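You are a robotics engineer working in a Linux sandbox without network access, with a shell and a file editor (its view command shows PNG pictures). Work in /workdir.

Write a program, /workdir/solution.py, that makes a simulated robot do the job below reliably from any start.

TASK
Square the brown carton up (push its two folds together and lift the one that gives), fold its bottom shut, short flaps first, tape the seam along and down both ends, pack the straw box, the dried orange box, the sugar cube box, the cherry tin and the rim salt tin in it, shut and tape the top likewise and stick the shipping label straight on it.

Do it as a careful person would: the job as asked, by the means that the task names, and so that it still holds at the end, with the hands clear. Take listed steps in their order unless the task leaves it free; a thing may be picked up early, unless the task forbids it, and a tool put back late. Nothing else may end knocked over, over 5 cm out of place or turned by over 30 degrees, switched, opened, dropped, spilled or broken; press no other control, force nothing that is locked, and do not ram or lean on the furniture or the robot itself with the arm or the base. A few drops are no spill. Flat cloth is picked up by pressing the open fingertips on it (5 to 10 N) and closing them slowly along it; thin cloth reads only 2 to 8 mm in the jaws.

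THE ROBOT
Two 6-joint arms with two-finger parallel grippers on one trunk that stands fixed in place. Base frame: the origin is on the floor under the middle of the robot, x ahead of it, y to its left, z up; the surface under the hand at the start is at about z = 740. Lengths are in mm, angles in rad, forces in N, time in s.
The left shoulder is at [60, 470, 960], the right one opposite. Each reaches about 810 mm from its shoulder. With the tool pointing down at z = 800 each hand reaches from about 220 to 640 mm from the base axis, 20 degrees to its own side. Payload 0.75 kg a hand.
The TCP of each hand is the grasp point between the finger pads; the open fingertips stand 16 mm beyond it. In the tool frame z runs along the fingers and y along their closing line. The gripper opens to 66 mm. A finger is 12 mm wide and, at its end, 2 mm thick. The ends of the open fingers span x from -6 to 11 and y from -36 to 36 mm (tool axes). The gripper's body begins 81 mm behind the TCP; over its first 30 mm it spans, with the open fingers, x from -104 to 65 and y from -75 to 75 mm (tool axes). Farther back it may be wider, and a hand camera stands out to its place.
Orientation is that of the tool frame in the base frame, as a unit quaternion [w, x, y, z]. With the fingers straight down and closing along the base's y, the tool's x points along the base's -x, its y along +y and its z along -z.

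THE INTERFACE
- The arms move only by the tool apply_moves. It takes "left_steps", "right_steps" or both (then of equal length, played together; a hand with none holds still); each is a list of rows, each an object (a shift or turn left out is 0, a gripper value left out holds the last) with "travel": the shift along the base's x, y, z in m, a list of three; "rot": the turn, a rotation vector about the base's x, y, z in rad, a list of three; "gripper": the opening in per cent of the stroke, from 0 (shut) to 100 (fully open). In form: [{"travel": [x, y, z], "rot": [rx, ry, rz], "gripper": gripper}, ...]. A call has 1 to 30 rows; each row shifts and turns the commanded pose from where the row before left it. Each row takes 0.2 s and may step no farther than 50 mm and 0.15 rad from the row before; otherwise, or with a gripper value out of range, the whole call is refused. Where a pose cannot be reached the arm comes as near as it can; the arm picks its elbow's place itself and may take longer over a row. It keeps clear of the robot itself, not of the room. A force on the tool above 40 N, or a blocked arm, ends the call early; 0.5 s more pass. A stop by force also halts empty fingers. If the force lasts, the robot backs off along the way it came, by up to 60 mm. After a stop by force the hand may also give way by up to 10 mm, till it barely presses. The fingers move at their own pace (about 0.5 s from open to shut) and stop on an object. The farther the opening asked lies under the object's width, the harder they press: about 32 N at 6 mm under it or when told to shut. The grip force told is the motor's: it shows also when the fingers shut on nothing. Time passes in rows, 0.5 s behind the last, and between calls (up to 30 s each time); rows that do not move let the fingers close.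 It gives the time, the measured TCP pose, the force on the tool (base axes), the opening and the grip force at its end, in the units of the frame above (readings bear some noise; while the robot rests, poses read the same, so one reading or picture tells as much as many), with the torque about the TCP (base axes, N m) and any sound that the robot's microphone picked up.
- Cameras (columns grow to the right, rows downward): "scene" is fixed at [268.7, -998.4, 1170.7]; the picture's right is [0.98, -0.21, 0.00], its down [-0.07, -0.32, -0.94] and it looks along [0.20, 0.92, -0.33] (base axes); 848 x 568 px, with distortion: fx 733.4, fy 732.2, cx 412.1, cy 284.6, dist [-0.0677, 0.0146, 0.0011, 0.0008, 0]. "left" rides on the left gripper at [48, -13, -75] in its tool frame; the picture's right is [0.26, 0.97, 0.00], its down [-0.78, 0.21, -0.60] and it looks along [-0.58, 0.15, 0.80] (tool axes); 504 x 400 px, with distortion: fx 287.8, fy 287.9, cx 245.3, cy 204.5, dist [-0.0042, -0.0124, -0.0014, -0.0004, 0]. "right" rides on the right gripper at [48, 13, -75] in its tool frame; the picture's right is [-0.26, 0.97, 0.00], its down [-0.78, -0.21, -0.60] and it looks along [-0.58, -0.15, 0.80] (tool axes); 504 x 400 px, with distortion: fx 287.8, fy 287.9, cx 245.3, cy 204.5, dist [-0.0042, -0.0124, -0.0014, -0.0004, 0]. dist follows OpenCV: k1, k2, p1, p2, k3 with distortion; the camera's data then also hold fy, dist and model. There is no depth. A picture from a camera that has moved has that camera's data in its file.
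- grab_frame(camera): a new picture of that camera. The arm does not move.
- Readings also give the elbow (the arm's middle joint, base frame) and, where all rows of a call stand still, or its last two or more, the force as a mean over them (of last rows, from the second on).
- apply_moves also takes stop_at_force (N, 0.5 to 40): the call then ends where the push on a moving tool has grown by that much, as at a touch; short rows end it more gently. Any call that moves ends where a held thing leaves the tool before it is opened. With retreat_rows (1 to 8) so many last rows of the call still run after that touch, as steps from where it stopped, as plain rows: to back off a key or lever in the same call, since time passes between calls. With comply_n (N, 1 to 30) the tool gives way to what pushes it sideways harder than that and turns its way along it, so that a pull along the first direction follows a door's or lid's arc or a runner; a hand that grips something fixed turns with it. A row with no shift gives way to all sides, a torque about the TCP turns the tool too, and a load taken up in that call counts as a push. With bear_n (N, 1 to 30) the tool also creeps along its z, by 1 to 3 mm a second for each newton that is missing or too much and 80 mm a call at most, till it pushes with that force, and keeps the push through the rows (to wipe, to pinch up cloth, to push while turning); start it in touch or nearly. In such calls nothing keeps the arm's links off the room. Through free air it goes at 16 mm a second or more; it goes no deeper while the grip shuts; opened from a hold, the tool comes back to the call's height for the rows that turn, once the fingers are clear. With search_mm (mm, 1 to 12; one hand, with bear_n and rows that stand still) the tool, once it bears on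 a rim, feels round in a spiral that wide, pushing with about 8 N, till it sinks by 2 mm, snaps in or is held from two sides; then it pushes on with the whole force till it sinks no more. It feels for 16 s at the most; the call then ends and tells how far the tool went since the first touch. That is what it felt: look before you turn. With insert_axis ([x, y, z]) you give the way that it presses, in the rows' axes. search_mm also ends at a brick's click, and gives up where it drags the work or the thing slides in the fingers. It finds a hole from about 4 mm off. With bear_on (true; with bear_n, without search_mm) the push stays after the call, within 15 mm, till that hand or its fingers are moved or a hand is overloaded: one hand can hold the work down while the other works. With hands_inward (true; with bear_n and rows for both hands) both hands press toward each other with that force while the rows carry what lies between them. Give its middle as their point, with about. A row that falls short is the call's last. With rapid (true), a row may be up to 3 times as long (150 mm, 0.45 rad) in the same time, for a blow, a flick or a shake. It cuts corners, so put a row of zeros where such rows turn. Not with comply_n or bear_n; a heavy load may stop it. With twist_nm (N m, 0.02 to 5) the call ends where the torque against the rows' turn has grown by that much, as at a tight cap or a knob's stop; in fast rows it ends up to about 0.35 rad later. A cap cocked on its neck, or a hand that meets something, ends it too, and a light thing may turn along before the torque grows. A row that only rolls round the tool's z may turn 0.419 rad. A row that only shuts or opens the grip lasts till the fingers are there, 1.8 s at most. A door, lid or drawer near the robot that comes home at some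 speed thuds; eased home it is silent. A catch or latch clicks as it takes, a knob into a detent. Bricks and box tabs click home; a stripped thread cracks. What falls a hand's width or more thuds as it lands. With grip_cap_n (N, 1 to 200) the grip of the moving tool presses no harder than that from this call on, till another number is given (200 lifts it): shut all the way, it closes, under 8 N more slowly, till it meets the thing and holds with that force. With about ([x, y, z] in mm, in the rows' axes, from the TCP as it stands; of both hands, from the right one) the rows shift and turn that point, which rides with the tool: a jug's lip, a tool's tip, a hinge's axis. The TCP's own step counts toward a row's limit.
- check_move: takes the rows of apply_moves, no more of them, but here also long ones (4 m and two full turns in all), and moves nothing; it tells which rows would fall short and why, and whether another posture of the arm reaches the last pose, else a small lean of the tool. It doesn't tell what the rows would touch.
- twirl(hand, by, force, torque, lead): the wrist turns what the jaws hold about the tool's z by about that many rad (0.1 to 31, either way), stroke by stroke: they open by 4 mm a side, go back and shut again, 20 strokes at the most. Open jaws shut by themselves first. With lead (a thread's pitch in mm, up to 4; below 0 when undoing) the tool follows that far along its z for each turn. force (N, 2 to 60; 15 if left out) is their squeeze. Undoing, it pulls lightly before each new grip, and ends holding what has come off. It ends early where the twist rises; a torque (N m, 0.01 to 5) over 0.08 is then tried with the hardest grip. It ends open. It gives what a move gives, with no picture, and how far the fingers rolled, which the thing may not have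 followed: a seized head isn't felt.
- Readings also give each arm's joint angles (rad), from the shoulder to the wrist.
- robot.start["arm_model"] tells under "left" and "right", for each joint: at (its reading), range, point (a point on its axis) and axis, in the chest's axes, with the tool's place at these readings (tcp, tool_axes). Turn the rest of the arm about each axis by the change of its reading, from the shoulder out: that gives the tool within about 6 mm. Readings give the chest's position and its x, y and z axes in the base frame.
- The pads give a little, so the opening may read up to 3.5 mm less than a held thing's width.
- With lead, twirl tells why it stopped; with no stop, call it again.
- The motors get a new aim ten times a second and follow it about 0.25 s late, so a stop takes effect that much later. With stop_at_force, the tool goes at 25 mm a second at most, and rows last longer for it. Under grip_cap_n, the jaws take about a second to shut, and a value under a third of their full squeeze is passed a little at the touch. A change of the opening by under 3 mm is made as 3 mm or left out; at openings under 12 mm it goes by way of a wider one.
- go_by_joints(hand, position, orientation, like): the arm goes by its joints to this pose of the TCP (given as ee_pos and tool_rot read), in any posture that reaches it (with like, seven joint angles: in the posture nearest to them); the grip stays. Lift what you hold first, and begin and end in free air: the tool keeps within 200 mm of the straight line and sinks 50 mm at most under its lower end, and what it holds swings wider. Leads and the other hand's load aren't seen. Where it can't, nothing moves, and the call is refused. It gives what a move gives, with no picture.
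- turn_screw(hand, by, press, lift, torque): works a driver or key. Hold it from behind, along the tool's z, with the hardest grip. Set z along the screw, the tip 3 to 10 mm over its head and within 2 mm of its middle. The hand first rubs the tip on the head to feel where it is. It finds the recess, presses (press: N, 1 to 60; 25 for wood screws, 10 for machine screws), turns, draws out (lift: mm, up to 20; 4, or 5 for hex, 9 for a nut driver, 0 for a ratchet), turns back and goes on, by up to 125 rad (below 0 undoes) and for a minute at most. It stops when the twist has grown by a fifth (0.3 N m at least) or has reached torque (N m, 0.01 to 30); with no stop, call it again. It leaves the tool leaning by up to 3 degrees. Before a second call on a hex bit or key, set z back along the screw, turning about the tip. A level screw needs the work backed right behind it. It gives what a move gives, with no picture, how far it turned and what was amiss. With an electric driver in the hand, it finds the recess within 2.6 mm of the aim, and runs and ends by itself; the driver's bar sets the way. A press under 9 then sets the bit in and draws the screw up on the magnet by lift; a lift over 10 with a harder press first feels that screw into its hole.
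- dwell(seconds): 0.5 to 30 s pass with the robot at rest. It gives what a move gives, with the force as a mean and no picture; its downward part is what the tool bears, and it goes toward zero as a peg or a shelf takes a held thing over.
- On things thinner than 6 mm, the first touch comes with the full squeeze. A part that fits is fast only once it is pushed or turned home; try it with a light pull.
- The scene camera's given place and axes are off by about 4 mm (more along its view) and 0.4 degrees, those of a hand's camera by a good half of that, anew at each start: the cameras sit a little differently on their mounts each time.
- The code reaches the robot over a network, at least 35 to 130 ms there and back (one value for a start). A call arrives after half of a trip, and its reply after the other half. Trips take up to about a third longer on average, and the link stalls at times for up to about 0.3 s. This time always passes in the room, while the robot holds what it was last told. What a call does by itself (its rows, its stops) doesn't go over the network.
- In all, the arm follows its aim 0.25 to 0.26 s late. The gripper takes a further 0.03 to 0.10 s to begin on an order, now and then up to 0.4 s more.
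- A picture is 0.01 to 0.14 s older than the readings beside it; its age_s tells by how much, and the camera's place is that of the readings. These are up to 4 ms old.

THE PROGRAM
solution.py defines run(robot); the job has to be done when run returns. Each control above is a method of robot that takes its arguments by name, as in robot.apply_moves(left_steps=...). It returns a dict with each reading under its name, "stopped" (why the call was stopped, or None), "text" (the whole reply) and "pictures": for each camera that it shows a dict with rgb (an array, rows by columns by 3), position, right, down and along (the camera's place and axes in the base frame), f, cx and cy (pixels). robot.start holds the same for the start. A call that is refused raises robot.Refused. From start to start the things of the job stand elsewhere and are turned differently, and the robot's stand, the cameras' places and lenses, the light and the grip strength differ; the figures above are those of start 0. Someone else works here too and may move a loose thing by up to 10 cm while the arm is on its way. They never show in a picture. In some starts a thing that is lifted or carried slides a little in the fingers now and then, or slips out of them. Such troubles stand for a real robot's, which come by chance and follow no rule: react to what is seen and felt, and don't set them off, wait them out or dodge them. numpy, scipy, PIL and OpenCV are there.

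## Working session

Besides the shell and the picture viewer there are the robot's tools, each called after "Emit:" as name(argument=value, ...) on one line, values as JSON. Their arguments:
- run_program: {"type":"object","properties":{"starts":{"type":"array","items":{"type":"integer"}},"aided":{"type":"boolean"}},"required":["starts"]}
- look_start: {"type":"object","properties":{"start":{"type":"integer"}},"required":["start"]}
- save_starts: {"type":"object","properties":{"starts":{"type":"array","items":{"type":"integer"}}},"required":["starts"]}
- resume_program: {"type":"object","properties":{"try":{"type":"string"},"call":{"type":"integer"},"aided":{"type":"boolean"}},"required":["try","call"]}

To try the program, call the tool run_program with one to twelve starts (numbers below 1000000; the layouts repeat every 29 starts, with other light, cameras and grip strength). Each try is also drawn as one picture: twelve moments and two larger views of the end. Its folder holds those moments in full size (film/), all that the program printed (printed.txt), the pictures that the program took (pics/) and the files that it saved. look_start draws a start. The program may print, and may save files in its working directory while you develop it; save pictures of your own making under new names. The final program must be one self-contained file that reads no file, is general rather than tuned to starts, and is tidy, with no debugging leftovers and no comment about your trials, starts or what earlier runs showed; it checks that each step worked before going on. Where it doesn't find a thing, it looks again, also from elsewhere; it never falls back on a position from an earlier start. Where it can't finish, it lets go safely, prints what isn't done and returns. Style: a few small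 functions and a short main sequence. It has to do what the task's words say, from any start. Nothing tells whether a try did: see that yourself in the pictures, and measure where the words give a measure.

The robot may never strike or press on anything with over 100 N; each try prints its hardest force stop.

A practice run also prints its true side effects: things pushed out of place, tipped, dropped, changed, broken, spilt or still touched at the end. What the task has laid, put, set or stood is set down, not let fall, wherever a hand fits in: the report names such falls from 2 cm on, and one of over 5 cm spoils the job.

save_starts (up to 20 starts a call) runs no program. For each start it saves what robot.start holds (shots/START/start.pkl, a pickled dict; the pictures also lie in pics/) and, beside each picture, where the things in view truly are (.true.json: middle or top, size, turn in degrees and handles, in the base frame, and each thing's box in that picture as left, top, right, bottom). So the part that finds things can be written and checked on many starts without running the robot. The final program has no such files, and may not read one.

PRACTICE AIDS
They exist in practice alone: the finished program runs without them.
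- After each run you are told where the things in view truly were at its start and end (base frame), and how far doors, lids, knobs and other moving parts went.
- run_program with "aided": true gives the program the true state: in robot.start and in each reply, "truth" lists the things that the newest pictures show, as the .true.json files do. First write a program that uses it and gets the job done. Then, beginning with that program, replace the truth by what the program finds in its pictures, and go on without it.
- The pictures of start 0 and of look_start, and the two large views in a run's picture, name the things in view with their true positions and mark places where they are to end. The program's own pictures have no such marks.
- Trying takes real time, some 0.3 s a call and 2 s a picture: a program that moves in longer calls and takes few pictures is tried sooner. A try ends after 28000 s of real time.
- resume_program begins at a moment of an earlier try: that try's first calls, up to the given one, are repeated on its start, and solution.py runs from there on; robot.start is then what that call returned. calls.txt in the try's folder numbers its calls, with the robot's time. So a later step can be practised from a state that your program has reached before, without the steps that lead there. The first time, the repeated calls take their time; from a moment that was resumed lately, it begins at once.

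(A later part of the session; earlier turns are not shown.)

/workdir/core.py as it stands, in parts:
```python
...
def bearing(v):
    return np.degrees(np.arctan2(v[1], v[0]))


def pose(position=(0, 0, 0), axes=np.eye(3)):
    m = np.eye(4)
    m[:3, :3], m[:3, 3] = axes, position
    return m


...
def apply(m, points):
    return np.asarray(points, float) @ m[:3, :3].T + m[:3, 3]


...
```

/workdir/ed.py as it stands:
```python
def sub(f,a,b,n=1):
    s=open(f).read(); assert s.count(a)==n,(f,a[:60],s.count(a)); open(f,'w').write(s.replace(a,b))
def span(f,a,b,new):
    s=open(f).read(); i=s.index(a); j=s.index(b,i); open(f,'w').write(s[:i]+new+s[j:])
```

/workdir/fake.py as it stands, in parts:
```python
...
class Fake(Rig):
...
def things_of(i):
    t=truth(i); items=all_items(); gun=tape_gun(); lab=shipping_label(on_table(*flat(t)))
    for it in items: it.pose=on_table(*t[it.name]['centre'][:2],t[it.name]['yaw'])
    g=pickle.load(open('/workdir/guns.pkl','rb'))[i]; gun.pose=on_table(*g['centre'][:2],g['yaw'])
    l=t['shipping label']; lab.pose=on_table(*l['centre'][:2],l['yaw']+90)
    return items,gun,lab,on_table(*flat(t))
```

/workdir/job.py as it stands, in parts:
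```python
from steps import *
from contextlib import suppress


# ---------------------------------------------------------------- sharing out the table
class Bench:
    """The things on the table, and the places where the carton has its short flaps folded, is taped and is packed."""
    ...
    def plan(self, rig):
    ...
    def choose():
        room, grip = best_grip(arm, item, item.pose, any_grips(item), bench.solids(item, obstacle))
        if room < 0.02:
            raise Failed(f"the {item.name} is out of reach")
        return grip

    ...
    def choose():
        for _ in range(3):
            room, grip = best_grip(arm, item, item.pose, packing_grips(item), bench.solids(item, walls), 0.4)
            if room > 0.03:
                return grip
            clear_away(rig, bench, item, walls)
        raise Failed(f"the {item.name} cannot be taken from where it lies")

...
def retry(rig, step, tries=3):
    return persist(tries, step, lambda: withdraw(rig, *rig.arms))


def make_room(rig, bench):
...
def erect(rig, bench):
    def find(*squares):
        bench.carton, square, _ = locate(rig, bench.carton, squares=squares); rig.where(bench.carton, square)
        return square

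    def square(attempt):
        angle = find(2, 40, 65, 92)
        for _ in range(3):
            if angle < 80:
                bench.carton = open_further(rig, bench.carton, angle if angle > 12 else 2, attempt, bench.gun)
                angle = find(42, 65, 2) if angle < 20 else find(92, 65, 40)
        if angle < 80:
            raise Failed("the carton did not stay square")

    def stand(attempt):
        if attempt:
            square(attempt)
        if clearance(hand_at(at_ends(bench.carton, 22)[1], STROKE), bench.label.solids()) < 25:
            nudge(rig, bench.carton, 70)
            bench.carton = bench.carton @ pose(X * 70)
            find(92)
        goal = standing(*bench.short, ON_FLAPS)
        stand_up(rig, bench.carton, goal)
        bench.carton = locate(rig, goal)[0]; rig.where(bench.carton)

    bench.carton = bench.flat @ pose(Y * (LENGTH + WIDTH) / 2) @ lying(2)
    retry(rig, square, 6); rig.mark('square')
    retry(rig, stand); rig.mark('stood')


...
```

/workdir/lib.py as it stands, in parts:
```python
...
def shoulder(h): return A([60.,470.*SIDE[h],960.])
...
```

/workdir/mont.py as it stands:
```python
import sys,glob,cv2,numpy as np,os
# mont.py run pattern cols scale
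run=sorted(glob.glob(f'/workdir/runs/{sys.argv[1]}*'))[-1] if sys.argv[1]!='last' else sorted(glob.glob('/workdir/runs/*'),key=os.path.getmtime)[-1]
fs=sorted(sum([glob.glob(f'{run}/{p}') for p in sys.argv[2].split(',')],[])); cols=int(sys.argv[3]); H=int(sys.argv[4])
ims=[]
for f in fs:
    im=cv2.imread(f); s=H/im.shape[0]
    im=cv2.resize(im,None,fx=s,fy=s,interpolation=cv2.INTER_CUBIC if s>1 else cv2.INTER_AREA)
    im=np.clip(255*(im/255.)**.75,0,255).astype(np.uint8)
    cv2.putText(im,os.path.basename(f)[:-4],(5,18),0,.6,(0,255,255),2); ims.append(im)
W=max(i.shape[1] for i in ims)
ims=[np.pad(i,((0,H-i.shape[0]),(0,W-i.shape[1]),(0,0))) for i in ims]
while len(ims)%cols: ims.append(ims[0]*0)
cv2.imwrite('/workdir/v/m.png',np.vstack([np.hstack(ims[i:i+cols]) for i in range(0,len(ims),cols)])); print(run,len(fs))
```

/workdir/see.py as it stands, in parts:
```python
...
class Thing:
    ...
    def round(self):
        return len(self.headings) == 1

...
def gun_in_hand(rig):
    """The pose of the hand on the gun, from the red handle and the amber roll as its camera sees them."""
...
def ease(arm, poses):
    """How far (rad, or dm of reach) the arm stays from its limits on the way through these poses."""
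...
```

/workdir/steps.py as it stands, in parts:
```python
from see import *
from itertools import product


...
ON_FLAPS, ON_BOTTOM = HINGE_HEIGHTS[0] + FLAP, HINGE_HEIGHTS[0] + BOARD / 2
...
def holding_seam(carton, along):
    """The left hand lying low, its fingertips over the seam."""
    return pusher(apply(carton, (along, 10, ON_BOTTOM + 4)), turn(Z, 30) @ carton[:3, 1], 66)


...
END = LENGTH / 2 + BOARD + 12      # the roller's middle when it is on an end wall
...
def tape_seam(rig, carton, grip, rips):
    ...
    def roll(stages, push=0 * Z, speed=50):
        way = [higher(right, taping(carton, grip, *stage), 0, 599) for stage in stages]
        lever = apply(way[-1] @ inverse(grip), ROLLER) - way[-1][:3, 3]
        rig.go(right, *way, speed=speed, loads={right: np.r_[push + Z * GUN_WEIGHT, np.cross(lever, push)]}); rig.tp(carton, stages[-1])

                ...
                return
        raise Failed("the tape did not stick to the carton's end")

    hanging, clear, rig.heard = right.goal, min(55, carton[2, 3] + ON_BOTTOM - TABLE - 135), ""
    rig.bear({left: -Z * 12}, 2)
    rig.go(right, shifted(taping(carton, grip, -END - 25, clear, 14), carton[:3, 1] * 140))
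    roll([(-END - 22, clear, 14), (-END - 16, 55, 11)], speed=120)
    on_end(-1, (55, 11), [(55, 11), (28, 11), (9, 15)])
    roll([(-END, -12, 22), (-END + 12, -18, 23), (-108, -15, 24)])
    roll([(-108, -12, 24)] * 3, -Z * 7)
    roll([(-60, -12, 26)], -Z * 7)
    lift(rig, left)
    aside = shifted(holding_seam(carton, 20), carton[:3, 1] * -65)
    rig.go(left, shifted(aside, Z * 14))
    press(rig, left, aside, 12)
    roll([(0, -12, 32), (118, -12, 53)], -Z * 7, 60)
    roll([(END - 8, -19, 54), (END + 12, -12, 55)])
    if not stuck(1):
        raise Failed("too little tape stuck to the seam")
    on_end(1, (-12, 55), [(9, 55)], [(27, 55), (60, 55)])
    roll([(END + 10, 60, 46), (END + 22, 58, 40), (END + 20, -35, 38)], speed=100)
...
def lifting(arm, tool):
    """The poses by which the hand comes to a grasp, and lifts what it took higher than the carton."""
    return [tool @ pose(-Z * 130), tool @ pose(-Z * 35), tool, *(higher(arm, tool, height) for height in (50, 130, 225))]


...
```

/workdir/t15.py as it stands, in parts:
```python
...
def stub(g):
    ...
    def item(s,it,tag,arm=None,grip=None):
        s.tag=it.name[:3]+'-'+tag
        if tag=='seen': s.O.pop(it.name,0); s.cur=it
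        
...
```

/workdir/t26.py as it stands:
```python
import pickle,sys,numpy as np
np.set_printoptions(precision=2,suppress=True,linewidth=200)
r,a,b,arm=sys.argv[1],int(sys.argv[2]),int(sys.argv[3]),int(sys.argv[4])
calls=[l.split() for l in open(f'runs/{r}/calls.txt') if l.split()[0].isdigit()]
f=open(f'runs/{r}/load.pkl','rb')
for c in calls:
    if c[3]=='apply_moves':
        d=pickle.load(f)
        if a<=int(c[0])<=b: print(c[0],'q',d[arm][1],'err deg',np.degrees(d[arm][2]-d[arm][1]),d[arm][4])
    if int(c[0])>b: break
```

```bash
cd /workdir; cat > t43.py <<'E'
import glob,re
for f in sorted(glob.glob('runs/097*/log.txt')):
    rows=[]
    for l in open(f):
        if l.startswith('in hand'): rows.append([])
        m=re.match(r'#\d+ to \[\s*(\S+)\s+(\S+)\s+(\S+?)\] beta (\S+) roller (\S+) (\S+) across (\S+) psi (\S+) F (\S+) (\S+) e \[\s*(\S+)\s+(\S+)\s+(\S+?)\s*\]',l)
        if m: rows[-1].append([float(v) for v in m.groups()])
    for r in rows:
        pick=lambda a,d:[x for x in r if x[0]==a and x[1]==d][-1:]
        print(f[10:17],' | '.join('%4.0f e%3.0f psi%+2.0f'%(x[4],x[10],x[7]-x[2]) for k in((-148,55),(-136,55),(-136,8),(-108,-15),(-108,-12),(118,-12),(148,9),(136,9),(136,60)) for x in pick(*k)))
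E
python3 t43.py
```

```text
tart59/ -149 e  0 psi+1 | -138 e  4 psi+2 | -138 e  5 psi+2 | -111 e -0 psi+1 | -110 e  2 psi+1 |  115 e  1 psi+1 |  152 e  0 psi-2 |  135 e -3 psi-2 |  134 e -4 psi-2
tart59/ -151 e -1 psi+0 | -139 e  4 psi+2 | -137 e  4 psi+2 | -117 e -1 psi+2 | -117 e  1 psi+2 |  106 e -0 psi+2 |  150 e  1 psi-3 |  136 e  1 psi-2 |  135 e -1 psi-3
tart63/ -153 e -1 psi+0 | -142 e  4 psi+2 | -141 e  7 psi+2 | -114 e  1 psi+1 | -112 e  3 psi+1 |  111 e  1 psi+1 |  147 e  1 psi-2 |  130 e -4 psi-1 |  131 e -4 psi-3
tart63/ -154 e -1 psi+0 | -142 e  5 psi+1 | -140 e  5 psi+1 | -118 e -1 psi+1 | -118 e  1 psi+1 |  101 e -2 psi+2 |  145 e -2 psi-4 |  133 e -3 psi-4 |  132 e -5 psi-5
tart65/ -151 e -0 psi+0 | -139 e  2 psi+1 | -140 e  2 psi+2 | -112 e -0 psi+1 | -111 e  1 psi+1 |  110 e  0 psi+2 |  151 e -1 psi-3 |  136 e -3 psi-2 |  135 e -5 psi-3
tart65/ -151 e -0 psi+0 | -139 e  5 psi+2 | -138 e  6 psi+2 | -114 e -1 psi+1 | -114 e  0 psi+1 |  108 e -1 psi+2 |  146 e  1 psi-1 |  135 e  1 psi-2 |  136 e -3 psi-4
tart67/ -160 e  1 psi+1 | -143 e  7 psi+2 | -139 e 12 psi+2
tart69/ -158 e -0 psi+0 | -143 e  2 psi+1 | -143 e  3 psi+1 | -120 e -1 psi+1 | -117 e  0 psi+0 |  106 e -1 psi+1 |  142 e -1 psi-2 |  129 e -2 psi-2 |  130 e -4 psi-3
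tart69/ -160 e -2 psi+0 | -143 e  4 psi+0 | -141 e  6 psi+1 | -119 e -1 psi+0 | -119 e  2 psi+1 |  104 e -1 psi+1 |  140 e -1 psi-1 |  129 e  1 psi-1 |  131 e -2 psi-3
tart74/ -148 e -0 psi+0 | -135 e  4 psi+1 | -136 e  6 psi+2 | -109 e  0 psi+0 | -109 e  2 psi+0 |  112 e -2 psi+0 |  151 e -1 psi-3 |  137 e -0 psi-2 |  137 e -4 psi-4
tart74/ -147 e -0 psi+0 | -135 e  4 psi+1 | -134 e  5 psi+1 | -109 e -1 psi+0 | -110 e -0 psi+0 |  112 e -2 psi+1 |  148 e -1 psi-2 |  136 e -1 psi-2 |  137 e -3 psi-3
tart75/ -148 e  2 psi-1 | -140 e  2 psi+1 | -139 e  4 psi+1 | -112 e  0 psi+0 | -113 e  2 psi+1 |  109 e  1 psi+2 |  145 e -1 psi-1 |  133 e  0 psi-1 |  132 e -3 psi-2
tart75/ -151 e -0 psi+0 | -142 e  3 psi+1 | -140 e  3 psi+1 | -114 e  0 psi+1 | -115 e  2 psi+1 |  112 e -1 psi+1 |  146 e -0 psi-1 |  134 e -1 psi-2 |  132 e -3 psi-2
tart79/ -165 e -2 psi+1 | -149 e 10 psi+4 | -147 e 13 psi+4 | -124 e  1 psi+1 | -123 e  2 psi+1 |  100 e  3 psi+3 |  142 e  0 psi-4 |  124 e -5 psi-3 |  125 e -7 psi-5
tart79/ -162 e -0 psi+1 | -146 e  9 psi+2 | -148 e 11 psi+3 | -128 e -1 psi+2 | -127 e -0 psi+2 |   99 e  3 psi+3 |  141 e  1 psi-4 |  125 e -3 psi-3 |  126 e -5 psi-4
tart82/ -154 e  1 psi+0 | -140 e  4 psi+1 | -141 e  6 psi+2 | -115 e  0 psi+0 | -115 e  1 psi+1 |  109 e  0 psi+1 |  147 e -1 psi-3 |  132 e -3 psi-2 |  132 e -4 psi-3
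tart82/ -156 e  1 psi+1 | -140 e  4 psi+1 | -142 e  5 psi+2 | -115 e  1 psi+1 | -115 e  2 psi+1 |  107 e  1 psi+2 |  146 e  1 psi-2 |  130 e -1 psi-1 |  132 e -3 psi-3
tart83/ -157 e  0 psi+1 | -145 e  3 psi+1 | -144 e  6 psi+2 | -121 e  1 psi+1 | -120 e  1 psi+1 |  107 e  1 psi+1 |  148 e  0 psi-4 |  130 e -6 psi-4 |  128 e -8 psi-4
tart83/ -161 e -1 psi+1 | -142 e  9 psi+2 | -145 e 11 psi+3 | -124 e -1 psi+1 | -132 e -2 psi+3 |   98 e  1 psi+4
tart83/ -159 e -1 psi+1 | -143 e  4 psi+1 | -144 e  6 psi+2 | -121 e  0 psi+1 | -119 e  1 psi+1 |  103 e -0 psi+2 |  142 e  0 psi-2 |  128 e -1 psi-2 |  129 e -5 psi-4
tart84/ -150 e  0 psi-1 | -141 e  3 psi+1 | -141 e  5 psi+2 | -112 e -0 psi-1 | -111 e  1 psi-1 |  111 e -0 psi+0 |  147 e -1 psi-3 |  133 e -1 psi-2 |  131 e -5 psi-3
tart84/ -153 e  0 psi+0 | -141 e  4 psi+1 | -141 e  6 psi+2 | -116 e -1 psi+0 | -115 e -0 psi+0 |  110 e -0 psi+0 |  146 e -0 psi-2 |  131 e -0 psi-1 |  133 e -4 psi-3
tart86/ -152 e  0 psi+0 | -142 e  3 psi+1 | -141 e  4 psi+1 | -116 e -1 psi+0 | -117 e  1 psi+1 |  107 e -0 psi+3 |  145 e  0 psi-1 |  132 e -1 psi-1 |  132 e -4 psi-2
tart86/ -156 e -0 psi+0 | -140 e  3 psi+1 | -141 e  5 psi+1 | -120 e -1 psi+1 | -117 e  1 psi+1 |  104 e -1 psi+3 |  146 e  1 psi-1 |  133 e -0 psi-1 |  132 e -1 psi-2
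```

```bash
cd /workdir; cat > /tmp/e.py <<'E'
from ed import *
sub('steps.py','(along, 10, ON_BOTTOM + 4)','(along, 15, ON_BOTTOM + 4)')
sub('steps.py','''(-END + 12, -18, 23), (-108, -15, 24)])
    roll([(-108, -12, 24)] * 3, -Z * 7)
''','''(-END + 12, -18, 23), (-102, -15, 24)])
    with suppress(Failed):
        grip = gun_in_hand(rig); print('again', rig.dbg)
    roll([(-102, -15, 24)])
    roll([(-102, -12, 24)] * 3, -Z * 7)
''')
sub('steps.py','from itertools import product\n','from contextlib import suppress\nfrom itertools import product\n')
sub('steps.py','''carton[:3, 1] * -65)''','''carton[:3, 1] * -70)''')
sub('job.py','from contextlib import suppress\n','')
sub('job.py','retry(rig, square, 6)','retry(rig, square, 8)')
E
python3 /tmp/e.py; sed -n 1,30p runs/097_start67/log.txt | cut -c1-170
```

```text
survey agreement 0.75
#53 straw  seen true [383.0, 546.0, 753.0] -90.0 tilt 0  est [378.4 545.  -91.3] score 0.71 m 0.69
#55 dried  seen true [704.0, 212.0, 757.0] -93.0 tilt 0  est [705.7 204.5  86.1] score 0.82 m 0.43
#57 sugar  seen true [499.0, 435.0, 755.0] 97.0 tilt 0  est [493.9 434.3 -84.5] score 0.65 m 0.54
#59 cherry seen true [638.0, 438.0, 760.0] 84.0 tilt 0  est [639.8 435.1  -0.3] score 0.89 m 0.83
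#61 rim sa seen true [607.0, 576.0, 754.0] 11.0 tilt 0  est [606.5 575.1   1.2] score 0.81 m 1.00
#63 tape g seen true [564.0, -213.0, 769.0] 5.0 tilt 0  est [ 559.5 -213.3    4.3] score 0.90 m 0.99
#65 shippi seen true [615.0, -355.0, 815.0] -90.0 tilt 0  est [ 611.2 -355.8   -0.5] score 0.91 m 0.38
taping (np.float64(426.05389994188283), 0, 63) 0.09394146480542873
== mark bench at call 65
Trying again, as the dried orange box is out of reach.
#74 dried  seen true [704.0, 212.0, 757.0] -93.0 tilt 0  est [702.4 208.3  84.6] score 0.82 m 0.50
[85. 52. 34.]
#77 dried  seen true [704.0, 212.0, 757.0] -93.0 tilt 0  est [697.9 212.5  87.2] score 0.77 m 0.49
#85 dried  gripped true [708.0, 201.0, 757.0] -90.0 tilt 0  w 55.5 e [ 2.5 -1.1 10. ] F [ 6.  3. 17.] held [700.5 211.3 767.1]
#87 dried  lifted true [719.0, 169.0, 757.0] -97.0 tilt 0  w 0.0 e [ -4.5 -12.2  -7. ] F [-4.  1. -5.] held [688.5 201.2 975. ]
#92 dried  over true [719.0, 169.0, 757.0] -97.0 tilt 0  w 0.0 e [0.1 0.2 0.3] F [-2. -2. -5.]
#93 dried  down true [719.0, 169.0, 757.0] -97.0 tilt 0  w 0.0 e [ 0.8  0.1 -0.2] F [-5. -0.  4.]
#95 dried  left true [719.0, 169.0, 757.0] -97.0 tilt 0  w 14.1 e [-0.8  0.6 -1. ] F [ 2.  0. -5.]
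== mark cleared at call 106
#109 located [521.3  98.3 746.7] -0.5 sq 2.1 [] m 0.75 | #109  front [525.0, 185.0, 742.0] -90.0 0 in [480.0, 185.0, 828.0] -90.0 lw=2.0
#121 down -4.5 front [525.0, 185.0, 742.0] -90.0 0 in [481.0, 185.0, 829.0] -90.0 lw=2.0
#124 25 front [531.0, 188.0, 742.0] -90.0 0 in [487.0, 188.0, 829.0] -90.0 lw=24.5
#125 35 front [530.0, 188.0, 742.0] -90.0 0 in [486.0, 188.0, 829.0] -90.0 lw=36.9
#125  l p[499 325 758] e[5.7 2.1 0.9] er[ 0.3 -0.9  0.1] F[ 8 11 -8] w0.0 q[0.2 0.7 1.7 0.6 0.8 1.3]
#125  r p[517 -59 875] e[ 7.8 -1.9 16.8] er[ 0.6 -2.5  0.4] F[12 -4  4] w65.9 q[ 0.7  0.7  1.2  0.3  0.7 -1.8]
apart 3.9392908227247694
#127 85 front [526.0, 19.0, 744.0] -90.0 1 in [482.0, 18.0, 831.0] -90.0 lw=86.4
#127  r p[ 507 -103  944] e[ 3.3 -2.2 12.5] er[ 0.7 -1.1 -0.1] F[5 2 4] w65.5 q[ 0.6  0.5  1.4  0.3  0.8 -2.1]
#129 back front [526.0, 18.0, 746.0] -89.0 4 in [477.0, 17.0, 830.0] -89.0 lB=-1 lw=38.2 rB=2 rT=2
```

```bash
cd /workdir; grep -h "dried\|Trying" runs/09[2-6]_start38/log.txt runs/08*_start9/log.txt runs/09*_start9/log.txt 2>/dev/null | cut -c1-170 | head -30; python3 mont.py 097_start67 'p_07[47]*.png,p_09[7-9]*.png,p_10[0-6]*.png' 3 400; python3 t26.py 097_start67 77 88 0
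```

```text
#55 dried  seen true [704.0, 212.0, 757.0] -93.0 tilt 0  est [701.5 211.   84.9] score 0.82 m 0.50
#68 dried  seen true [704.0, 212.0, 757.0] -93.0 tilt 0  est [700.8 212.  -92.5] score 0.81 m 0.67
#74 dried  gripped true [712.0, 204.0, 758.0] -81.0 tilt 2  w 57.2 e [ 1.6 -0.4  0.8] F [0. 1. 3.] held [702.3 211.6 757.8]
#76 dried  lifted true [709.0, 203.0, 976.0] -75.0 tilt 12  w 51.6 e [-0.2 -1.6 -0.7] F [-2.  1. -6.] held [693.8 212.1 981.3]
#80 dried  over true [409.0, 405.0, 779.0] -128.0 tilt 17  w 50.0 e [-0.3  0.1 -0.8] F [-9. -3.  2.]
#81 dried  down true [407.0, 388.0, 763.0] -127.0 tilt 16  w 50.4 e [2.9 3.9 9. ] F [ 2.  8. 19.]
#83 dried  left true [409.0, 386.0, 757.0] -126.0 tilt 0  w 64.4 e [-0.3 -0.1  0.3] F [-1.  0. -5.]
Trying again, as a move was cut short (stopped in row 8 (right hand): the force on the tool passed its limit at 42 N (the readings are from after the stop); the commanded
Trying again, as a move was cut short (stopped in row 9 (right hand): the force on the tool passed its limit at 41 N (the readings are from after the stop); the commanded
Trying again, as a move was cut short (stopped in row 1 (right hand): the force on the tool passed its limit at 47 N (the readings are from after the stop); the commanded
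Trying again, as a move was cut short (stopped in row 1 (right hand): the force on the tool passed its limit at 42 N (the readings are from after the stop); the commanded
Trying again, as a move was cut short (stopped in row 1 (right hand): the force on the tool passed its limit at 46 N (the readings are from after the stop); the commanded
Trying again, as a move was cut short (stopped in row 1 (right hand): the force on the tool passed its limit at 41 N (the readings are from after the stop); the commanded
Trying again, as a move was cut short (stopped in row 1 (right hand): the force on the tool passed its limit at 42 N (the readings are from after the stop); the commanded
#55 dried  seen true [704.0, 212.0, 757.0] -92.0 tilt 0  est [701.7 208.4  84.7] score 0.83 m 0.49
#68 dried  seen true [704.0, 212.0, 757.0] -92.0 tilt 0  est [699.3 211.4 -92.7] score 0.76 m 0.66
#76 dried  gripped true [714.0, 209.0, 757.0] -83.0 tilt 1  w 56.9 e [ 4.9 -0.1  8.5] F [10. -2. -5.] held [704.6 211.3 765.6]
#78 dried  lifted true [708.0, 209.0, 968.0] -77.0 tilt 4  w 52.3 e [ 0.9 -0.3 -4.2] F [-2.  0. -5.] held [694.5 212.5 977.9]
#81 dried  over true [418.0, 410.0, 774.0] -75.0 tilt 4  w 52.3 e [-0.5 -0.8  0.3] F [-7. -1.  4.]
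#82 dried  down true [443.0, 397.0, 759.0] -73.0 tilt 5  w 52.1 e [ 7.5  1.4 11.4] F [-16.   2.  28.]
#84 dried  left true [444.0, 397.0, 757.0] -73.0 tilt 0  w 66.0 e [0.6 1.1 0.4] F [ 0.  1. -6.]
Trying again, as a move was cut short (stopped in row 4 (right hand): the force on the tool passed its limit at 40 N (the readings are from after the stop); the commanded
Trying again, as a move was cut short (stopped in row 2 (right hand): the force on the tool passed its limit at 40 N (the readings are from after the stop); the commanded
/workdir/runs/097_start67 7
78 q [0.23 0.94 1.1  0.64 0.61 1.6 ] err deg [ 0.03 -0.57  1.02  0.63 -0.37 -0.42] [-12.5   3.4   3.5]
79 q [0.23 0.94 1.1  0.64 0.61 1.6 ] err deg [ 0.09  0.23 -0.58 -0.46  0.04  0.67] [-14.6   4.5   3.1]
80 q [0.23 0.94 1.1  0.64 0.61 1.6 ] err deg [ 0.03  0.23 -0.41 -0.06  0.26 -0.13] [16.1 -3.4 -6.4]
81 q [0.25 1.07 0.93 0.6  0.63 1.66] err deg [-0.39 -0.67  0.01  0.05 -0.41 -0.51] [-14.8   4.4   6.7]
82 q [0.25 1.07 0.93 0.6  0.63 1.66] err deg [-0.39 -0.5  -0.27  0.17 -0.29 -0.34] [-5.7  4.2  8.9]
83 q [0.25 1.07 0.93 0.6  0.63 1.66] err deg [-0.33 -0.39 -0.5   0.05 -0.01  0.06] [-0.4  4.4 12.8]
84 q [0.25 1.07 0.93 0.6  0.63 1.66] err deg [-0.21 -0.5  -0.27  0.17 -0.12 -0.05] [14.7  2.8 14.9]
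85 q [0.25 1.07 0.93 0.6  0.63 1.66] err deg [ 0.01 -0.79 -0.16 -0.06  0.22  0.29] [ 6.4  2.9 17.1]
86 q [0.25 1.05 0.94 0.59 0.64 1.68] err deg [ 0.87 -0.44  0.64 -0.2   0.31  0.95] [4.6 0.1 3. ]
87 q [0.25 0.83 0.64 0.38 1.1  1.99] err deg [ 1.1   0.38  0.44  0.11 -0.27 -0.1 ] [-3.8  1.2 -4.6]
88 q [-0.24 -0.05  2.01  0.72  1.25  0.84] err deg [-0.04  0.57 -0.15  0.1  -0.1  -0.22] [7.9 1.3 0.4]
```

View /workdir/v/m.png

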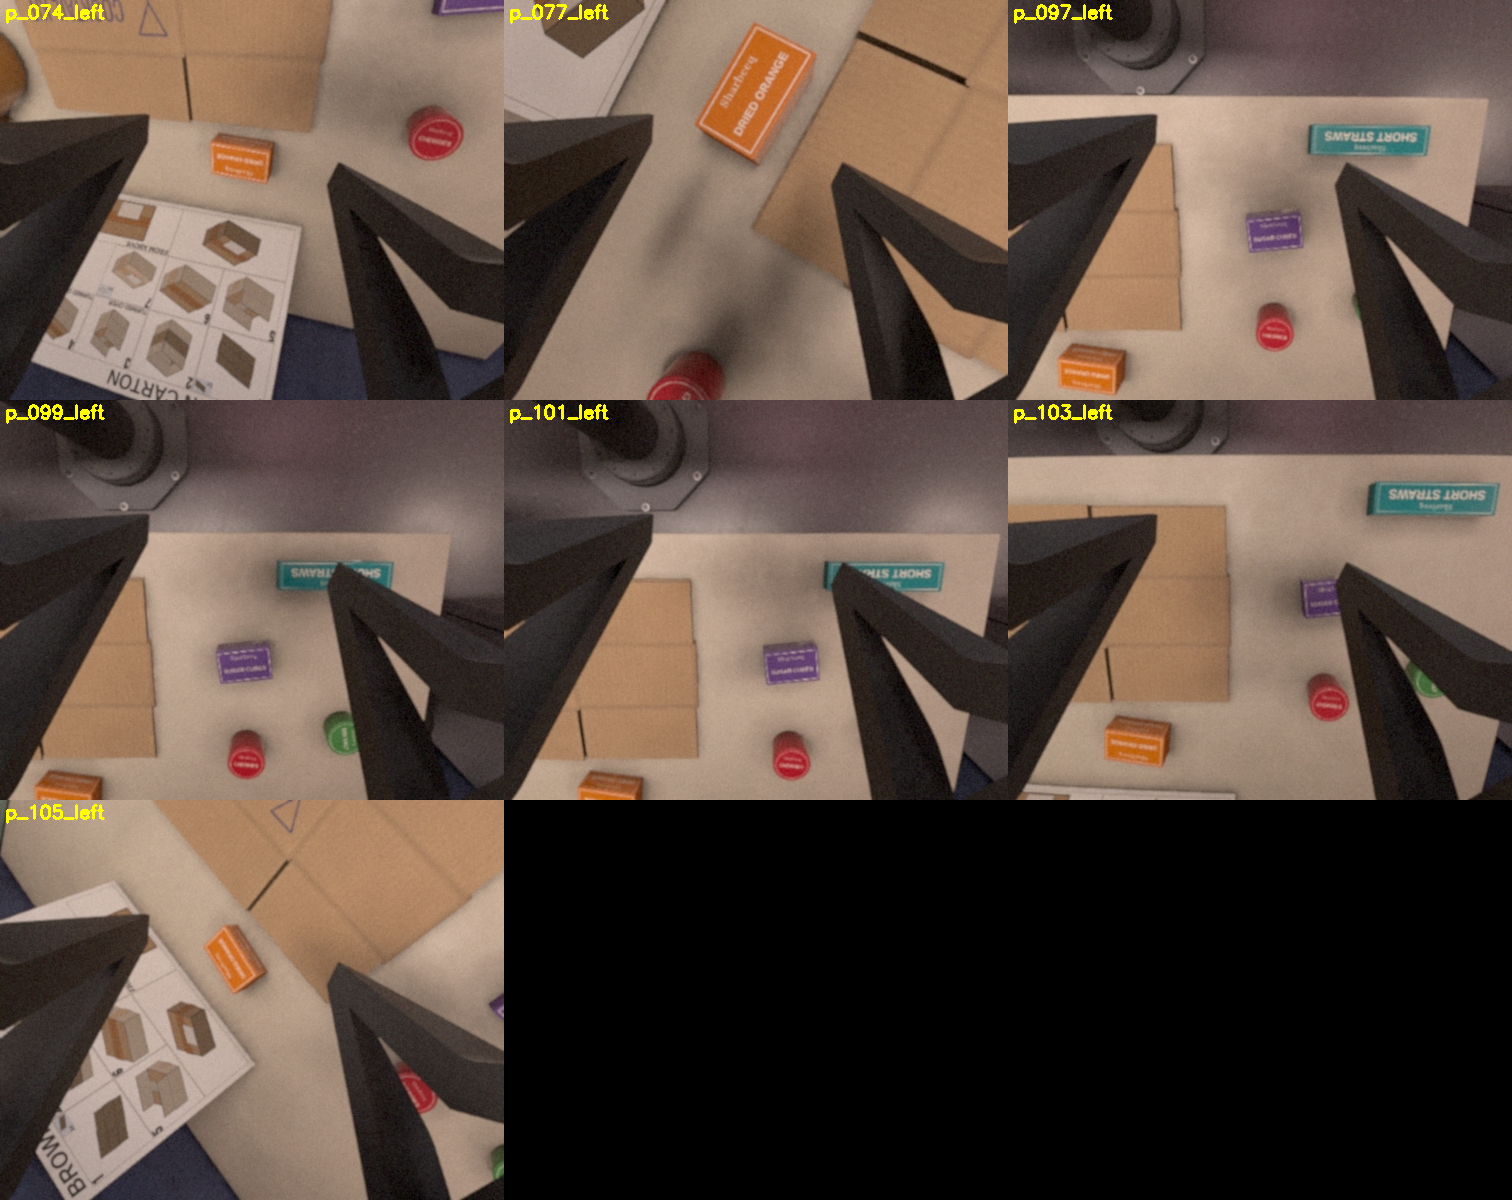

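```bash
cd /workdir; cat > t44.py <<'E'
from t15 import *
import io,contextlib
def one(i):
    g=Fake(i); stub(g); out=[]
    old=job.pick_up
    def pu(rig,arm,item,choose):
        grip=choose(); z=grip[:3,2]; y=grip[:3,1]
        T=item.pose@grip; way=lifting(arm,T)
        out.append(f"{arm.name[0]} {item.name[:5]} at {np.round(item.pose[:2,3])} h{bearing(item.pose[:3,0]):.0f} d{np.linalg.norm(item.pose[:2,3]-arm.shoulder[:2]):.0f} lean {np.degrees(np.arccos(-z[2])):.0f} tilt {np.degrees(np.arcsin(y[2])):.0f} askew {0 if item.round else np.degrees(np.arcsin(y[0])):.0f} along {apply(grip,(3.5,0,8))[0]:.0f} ease {ease(arm,way):.2f}")
        return old(rig,arm,item,choose)
    job.pick_up=pu
    with contextlib.redirect_stdout(io.StringIO()):
        b=Bench.__new__(Bench); b.items,b.gun,b.label,b.flat=things_of(i); b.plan(g); make_room(g,b)
    job.pick_up=old
    return '\n'.join(f'{i} '+o for o in out)
import multiprocessing as mp
print('\n'.join(o for o in mp.Pool(2).map(one,range(29),1) if o))
E
OMP_NUM_THREADS=1 python3 t44.py
```

```text
0 l straw at [310. 156.] h-89 d401 lean 0 tilt 0 askew 0 along -52 ease 0.53
0 l rim s at [646. 207.] h-94 d642 lean 35 tilt 0 askew 0 along 0 ease 0.24
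1 l dried at [456. 326.] h-49 d421 lean 0 tilt 0 askew 0 along 0 ease 0.42
1 l sugar at [693. 246.] h-20 d671 lean 35 tilt 0 askew 0 along -17 ease 0.27
2 l sugar at [659. 132.] h44 d688 lean 39 tilt 18 askew -27 along -17 ease 0.13
3 l straw at [356. 480.] h177 d296 lean 0 tilt 0 askew 0 along 0 ease 0.41
3 l dried at [383. 326.] h-34 d354 lean 0 tilt 0 askew 0 along 0 ease 0.55
4 l straw at [464. 179.] h25 d498 lean 0 tilt 0 askew 0 along 0 ease 0.46
5 l cherr at [316. 348.] h-109 d284 lean 0 tilt 0 askew 0 along 0 ease 0.43
6 l dried at [309. 134.] h-173 d418 lean 0 tilt 0 askew 0 along 0 ease 0.67
7 l straw at [373. 295.] h-73 d359 lean 0 tilt 0 askew 0 along 0 ease 0.53
7 l sugar at [282. 295.] h-86 d283 lean 20 tilt 0 askew -28 along 17 ease 0.55
8 l sugar at [386. 292.] h154 d371 lean 0 tilt 0 askew 0 along 0 ease 0.58
9 l dried at [704. 212.] h-92 d694 lean 39 tilt -18 askew 21 along -24 ease 0.12
10 l dried at [403. 270.] h-170 d397 lean 0 tilt 0 askew 0 along 0 ease 0.64
10 l rim s at [609. 100.] h29 d662 lean 35 tilt 0 askew 0 along 0 ease 0.20
11 l sugar at [576. 175.] h166 d594 lean 20 tilt 0 askew 0 along 0 ease 0.31
12 l straw at [305. 193.] h-84 d370 lean 0 tilt 0 askew 0 along 0 ease 0.54
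13 l straw at [326. 300.] h-69 d316 lean 0 tilt 0 askew 0 along 0 ease 0.44
13 l sugar at [585. 193.] h-86 d594 lean 35 tilt 0 askew 0 along 0 ease 0.26
14 l dried at [449. 207.] h-167 d470 lean 0 tilt 0 askew 0 along 0 ease 0.54
14 l sugar at [652. 278.] h129 d622 lean 35 tilt 0 askew 0 along 0 ease 0.30
15 l sugar at [612. 260.] h-36 d591 lean 20 tilt 0 askew 0 along 0 ease 0.35
16 l straw at [354. 527.] h-168 d299 lean 0 tilt 0 askew 0 along 0 ease 0.42
17 l sugar at [629. 340.] h85 d584 lean 20 tilt 0 askew -28 along 17 ease 0.19
17 l rim s at [518. 297.] h-115 d490 lean 0 tilt 0 askew 0 along 0 ease 0.48
18 l sugar at [645. 194.] h172 d647 lean 35 tilt 0 askew 0 along 0 ease 0.27
19 l straw at [330. 192.] h-117 d388 lean 0 tilt 0 askew 0 along 0 ease 0.59
19 r sugar at [ 553. -103.] h-68 d615 lean 35 tilt 0 askew -28 along 17 ease 0.26
19 l sugar at [375.   0.] h-60 d566 lean 20 tilt 0 askew 0 along 0 ease 0.46
20 l dried at [469. 246.] h-124 d466 lean 0 tilt 0 askew 0 along 0 ease 0.56
22 l dried at [400. 282.] h-82 d389 lean 0 tilt 0 askew 0 along 0 ease 0.61
22 l sugar at [592.  18.] h6 d698 lean 50 tilt 0 askew 28 along -17 ease 0.18
24 l sugar at [438. 298.] h8 d415 lean 0 tilt 0 askew 0 along 0 ease 0.48
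27 l sugar at [599.  57.] h78 d679 lean 50 tilt 0 askew 28 along 17 ease 0.12
```

```bash
cd /workdir; for r in runs/09[3-7]_start{31,51,56,48,46,65,2,19}; do [ -f $r/log.txt ] && echo $r && sed '/mark cleared/q' $r/log.txt | grep "sugar\|Trying" | tail -n +2 | cut -c1-150; done 2>/dev/null | head -70
```

```text
runs/094_start31
#68 sugar  seen true [659.0, 132.0, 755.0] 43.0 tilt 0  est [658.8 124.9  42.1] score 0.71 m 0.65
#73 sugar  gripped true [666.0, 134.0, 755.0] 30.0 tilt 0  w 54.1 e [0.3 1.8 1.8] F [-7.  4.  5.] held [659.1 126.7 756.9]
#75 sugar  lifted true [664.0, 135.0, 971.0] 21.0 tilt 8  w 48.1 e [ 0.8  2.  -2.8] F [ 2. -1. -5.] held [653.7 131.1 977.2]
#81 sugar  over true [481.0, 312.0, 777.0] -112.0 tilt 10  w 47.4 e [-0.6 -0.4  0.1] F [15. -0. -6.]
#82 sugar  down true [469.0, 299.0, 758.0] -112.0 tilt 9  w 47.1 e [3.5 1.1 8.4] F [13.  2.  5.]
#84 sugar  left true [468.0, 299.0, 755.0] -112.0 tilt 0  w 61.2 e [-0.9  0.5 -0.4] F [10. -0. -2.]
runs/094_start51
#94 sugar  seen true [592.0, 18.0, 755.0] 6.0 tilt 0  est [590.7  21.5   6.1] score 0.90 m 0.65
#101 sugar  gripped true [596.0, 10.0, 755.0] -4.0 tilt 0  w 56.0 e [ 0.3 -3.5  1.7] F [-6.  5.  4.] held [591.   17.8 756.8]
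#103 sugar  lifted true [598.0, 4.0, 974.0] -16.0 tilt 7  w 48.3 e [-0.6 -3.3 -1.3] F [-0. -0. -6.] held [590.   17.9 978.8]
#109 sugar  over true [468.0, 305.0, 778.0] -112.0 tilt 7  w 48.2 e [-0.  -0.2  0.4] F [13. -1. -5.]
#110 sugar  down true [454.0, 295.0, 757.0] -112.0 tilt 6  w 48.2 e [2.9 2.6 7.1] F [10.  4. 13.]
#112 sugar  left true [453.0, 295.0, 755.0] -112.0 tilt 0  w 62.2 e [ 0.5  0.6 -1. ] F [15. -2. -1.]
runs/094_start56
#72 sugar  seen true [599.0, 57.0, 755.0] 78.0 tilt 0  est [597.7  57.  -98.4] score 0.61 m 0.81
#79 sugar  gripped true [604.0, 49.0, 755.0] 90.0 tilt 0  w 52.8 e [-0.1 -1.5  0.3] F [-6.  3.  3.] held [597.5  55.4 755.3]
#81 sugar  lifted true [603.0, 49.0, 976.0] 92.0 tilt 1  w 51.2 e [-1.2 -1.9 -2.7] F [-0. -1. -6.] held [596.2  55.2 977.3]
#85 sugar  over true [434.0, 315.0, 777.0] 41.0 tilt 1  w 51.2 e [-0.2 -0.4 -0.2] F [ 3. -0.  2.]
#86 sugar  down true [420.0, 294.0, 755.0] 41.0 tilt 1  w 51.2 e [0.6 0.8 0.2] F [3. 0. 3.]
#88 sugar  left true [420.0, 294.0, 755.0] 41.0 tilt 0  w 65.3 e [ 0.8 -0.1  0. ] F [13. -0. -0.]
runs/094_start48
#68 sugar  seen true [553.0, -103.0, 755.0] -68.0 tilt 0  est [ 551.9 -102.2  -70.2] score 0.71 m 0.53
#73 sugar  gripped true [555.0, -95.0, 755.0] -80.0 tilt 0  w 52.2 e [1.6 1.7 2. ] F [-7. -4.  3.] held [ 553.6 -100.5  757.1]
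#75 sugar  lifted true [555.0, -94.0, 977.0] -85.0 tilt 0  w 49.2 e [0.  0.4 0.1] F [-1. -0. -7.] held [ 552.  -101.8  980.1]
#78 sugar  over true [377.0, -11.0, 793.0] -74.0 tilt 1  w 49.2 e [-0.2 -0.1  0.2] F [-7. -7.  3.]
#79 sugar  down true [377.0, 10.0, 766.0] -74.0 tilt 2  w 49.0 e [-0.4  0.6  1.4] F [-7. -8.  5.]
#81 sugar  left true [377.0, 10.0, 766.0] -74.0 tilt 2  w 63.0 e [-1.2  0.3  0.5] F [-8. -8. -3.]
#87 sugar  seen true [377.0, 10.0, 766.0] -74.0 tilt 2  est [378.2  12.4 -74.1] score 0.79 m 1.12
#93 sugar  gripped true [378.0, 10.0, 766.0] -74.0 tilt 2  w 45.8 e [-0.2 -3.6  1.7] F [-7.  9.  2.] held [378.1   8.7 767.7]
#95 sugar  lifted true [375.0, 11.0, 988.0] -75.0 tilt 2  w 45.2 e [-0.7 -0.8 -0.7] F [-1.  1. -6.] held [377.5  11.6 990.3]
#104 sugar  over true [539.0, 191.0, 790.0] -90.0 tilt 2  w 45.2 e [-0.1 -1.5  0.8] F [-1.  1. -6.]
#105 sugar  down true [540.0, 179.0, 758.0] -90.0 tilt 2  w 45.2 e [-0.5 -0.6  0.9] F [-13.   6.   2.]
#107 sugar  left true [540.0, 179.0, 755.0] -90.0 tilt 0  w 59.2 e [ 0.6 -0.8  0.9] F [-17.   8.  -6.]
runs/094_start46
#73 sugar  seen true [629.0, 339.0, 755.0] 85.0 tilt 0  est [628.  337.5  84.9] score 0.60 m 0.73
#78 sugar  gripped true [636.0, 336.0, 755.0] 96.0 tilt 0  w 51.8 e [ 3.  -1.1  2.6] F [-1.  0.  4.] held [631.2 336.4 757.6]
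#80 sugar  lifted true [637.0, 336.0, 975.0] 100.0 tilt 8  w 49.0 e [ 0.8 -2.2  0. ] F [-18.   3.  -5.] held [628.7 335.3 980. ]
#84 sugar  over true [422.0, 350.0, 784.0] 106.0 tilt 9  w 48.9 e [ 0.7  0.3 -0.8] F [-6.  2.  2.]
#85 sugar  down true [428.0, 338.0, 756.0] 107.0 tilt 1  w 48.2 e [-0.  -0.9  1.4] F [-5.  3.  6.]
#87 sugar  left true [428.0, 338.0, 755.0] 107.0 tilt 0  w 62.2 e [-0.4 -0.8  0.4] F [ 0. -0. -5.]
runs/097_start65
```

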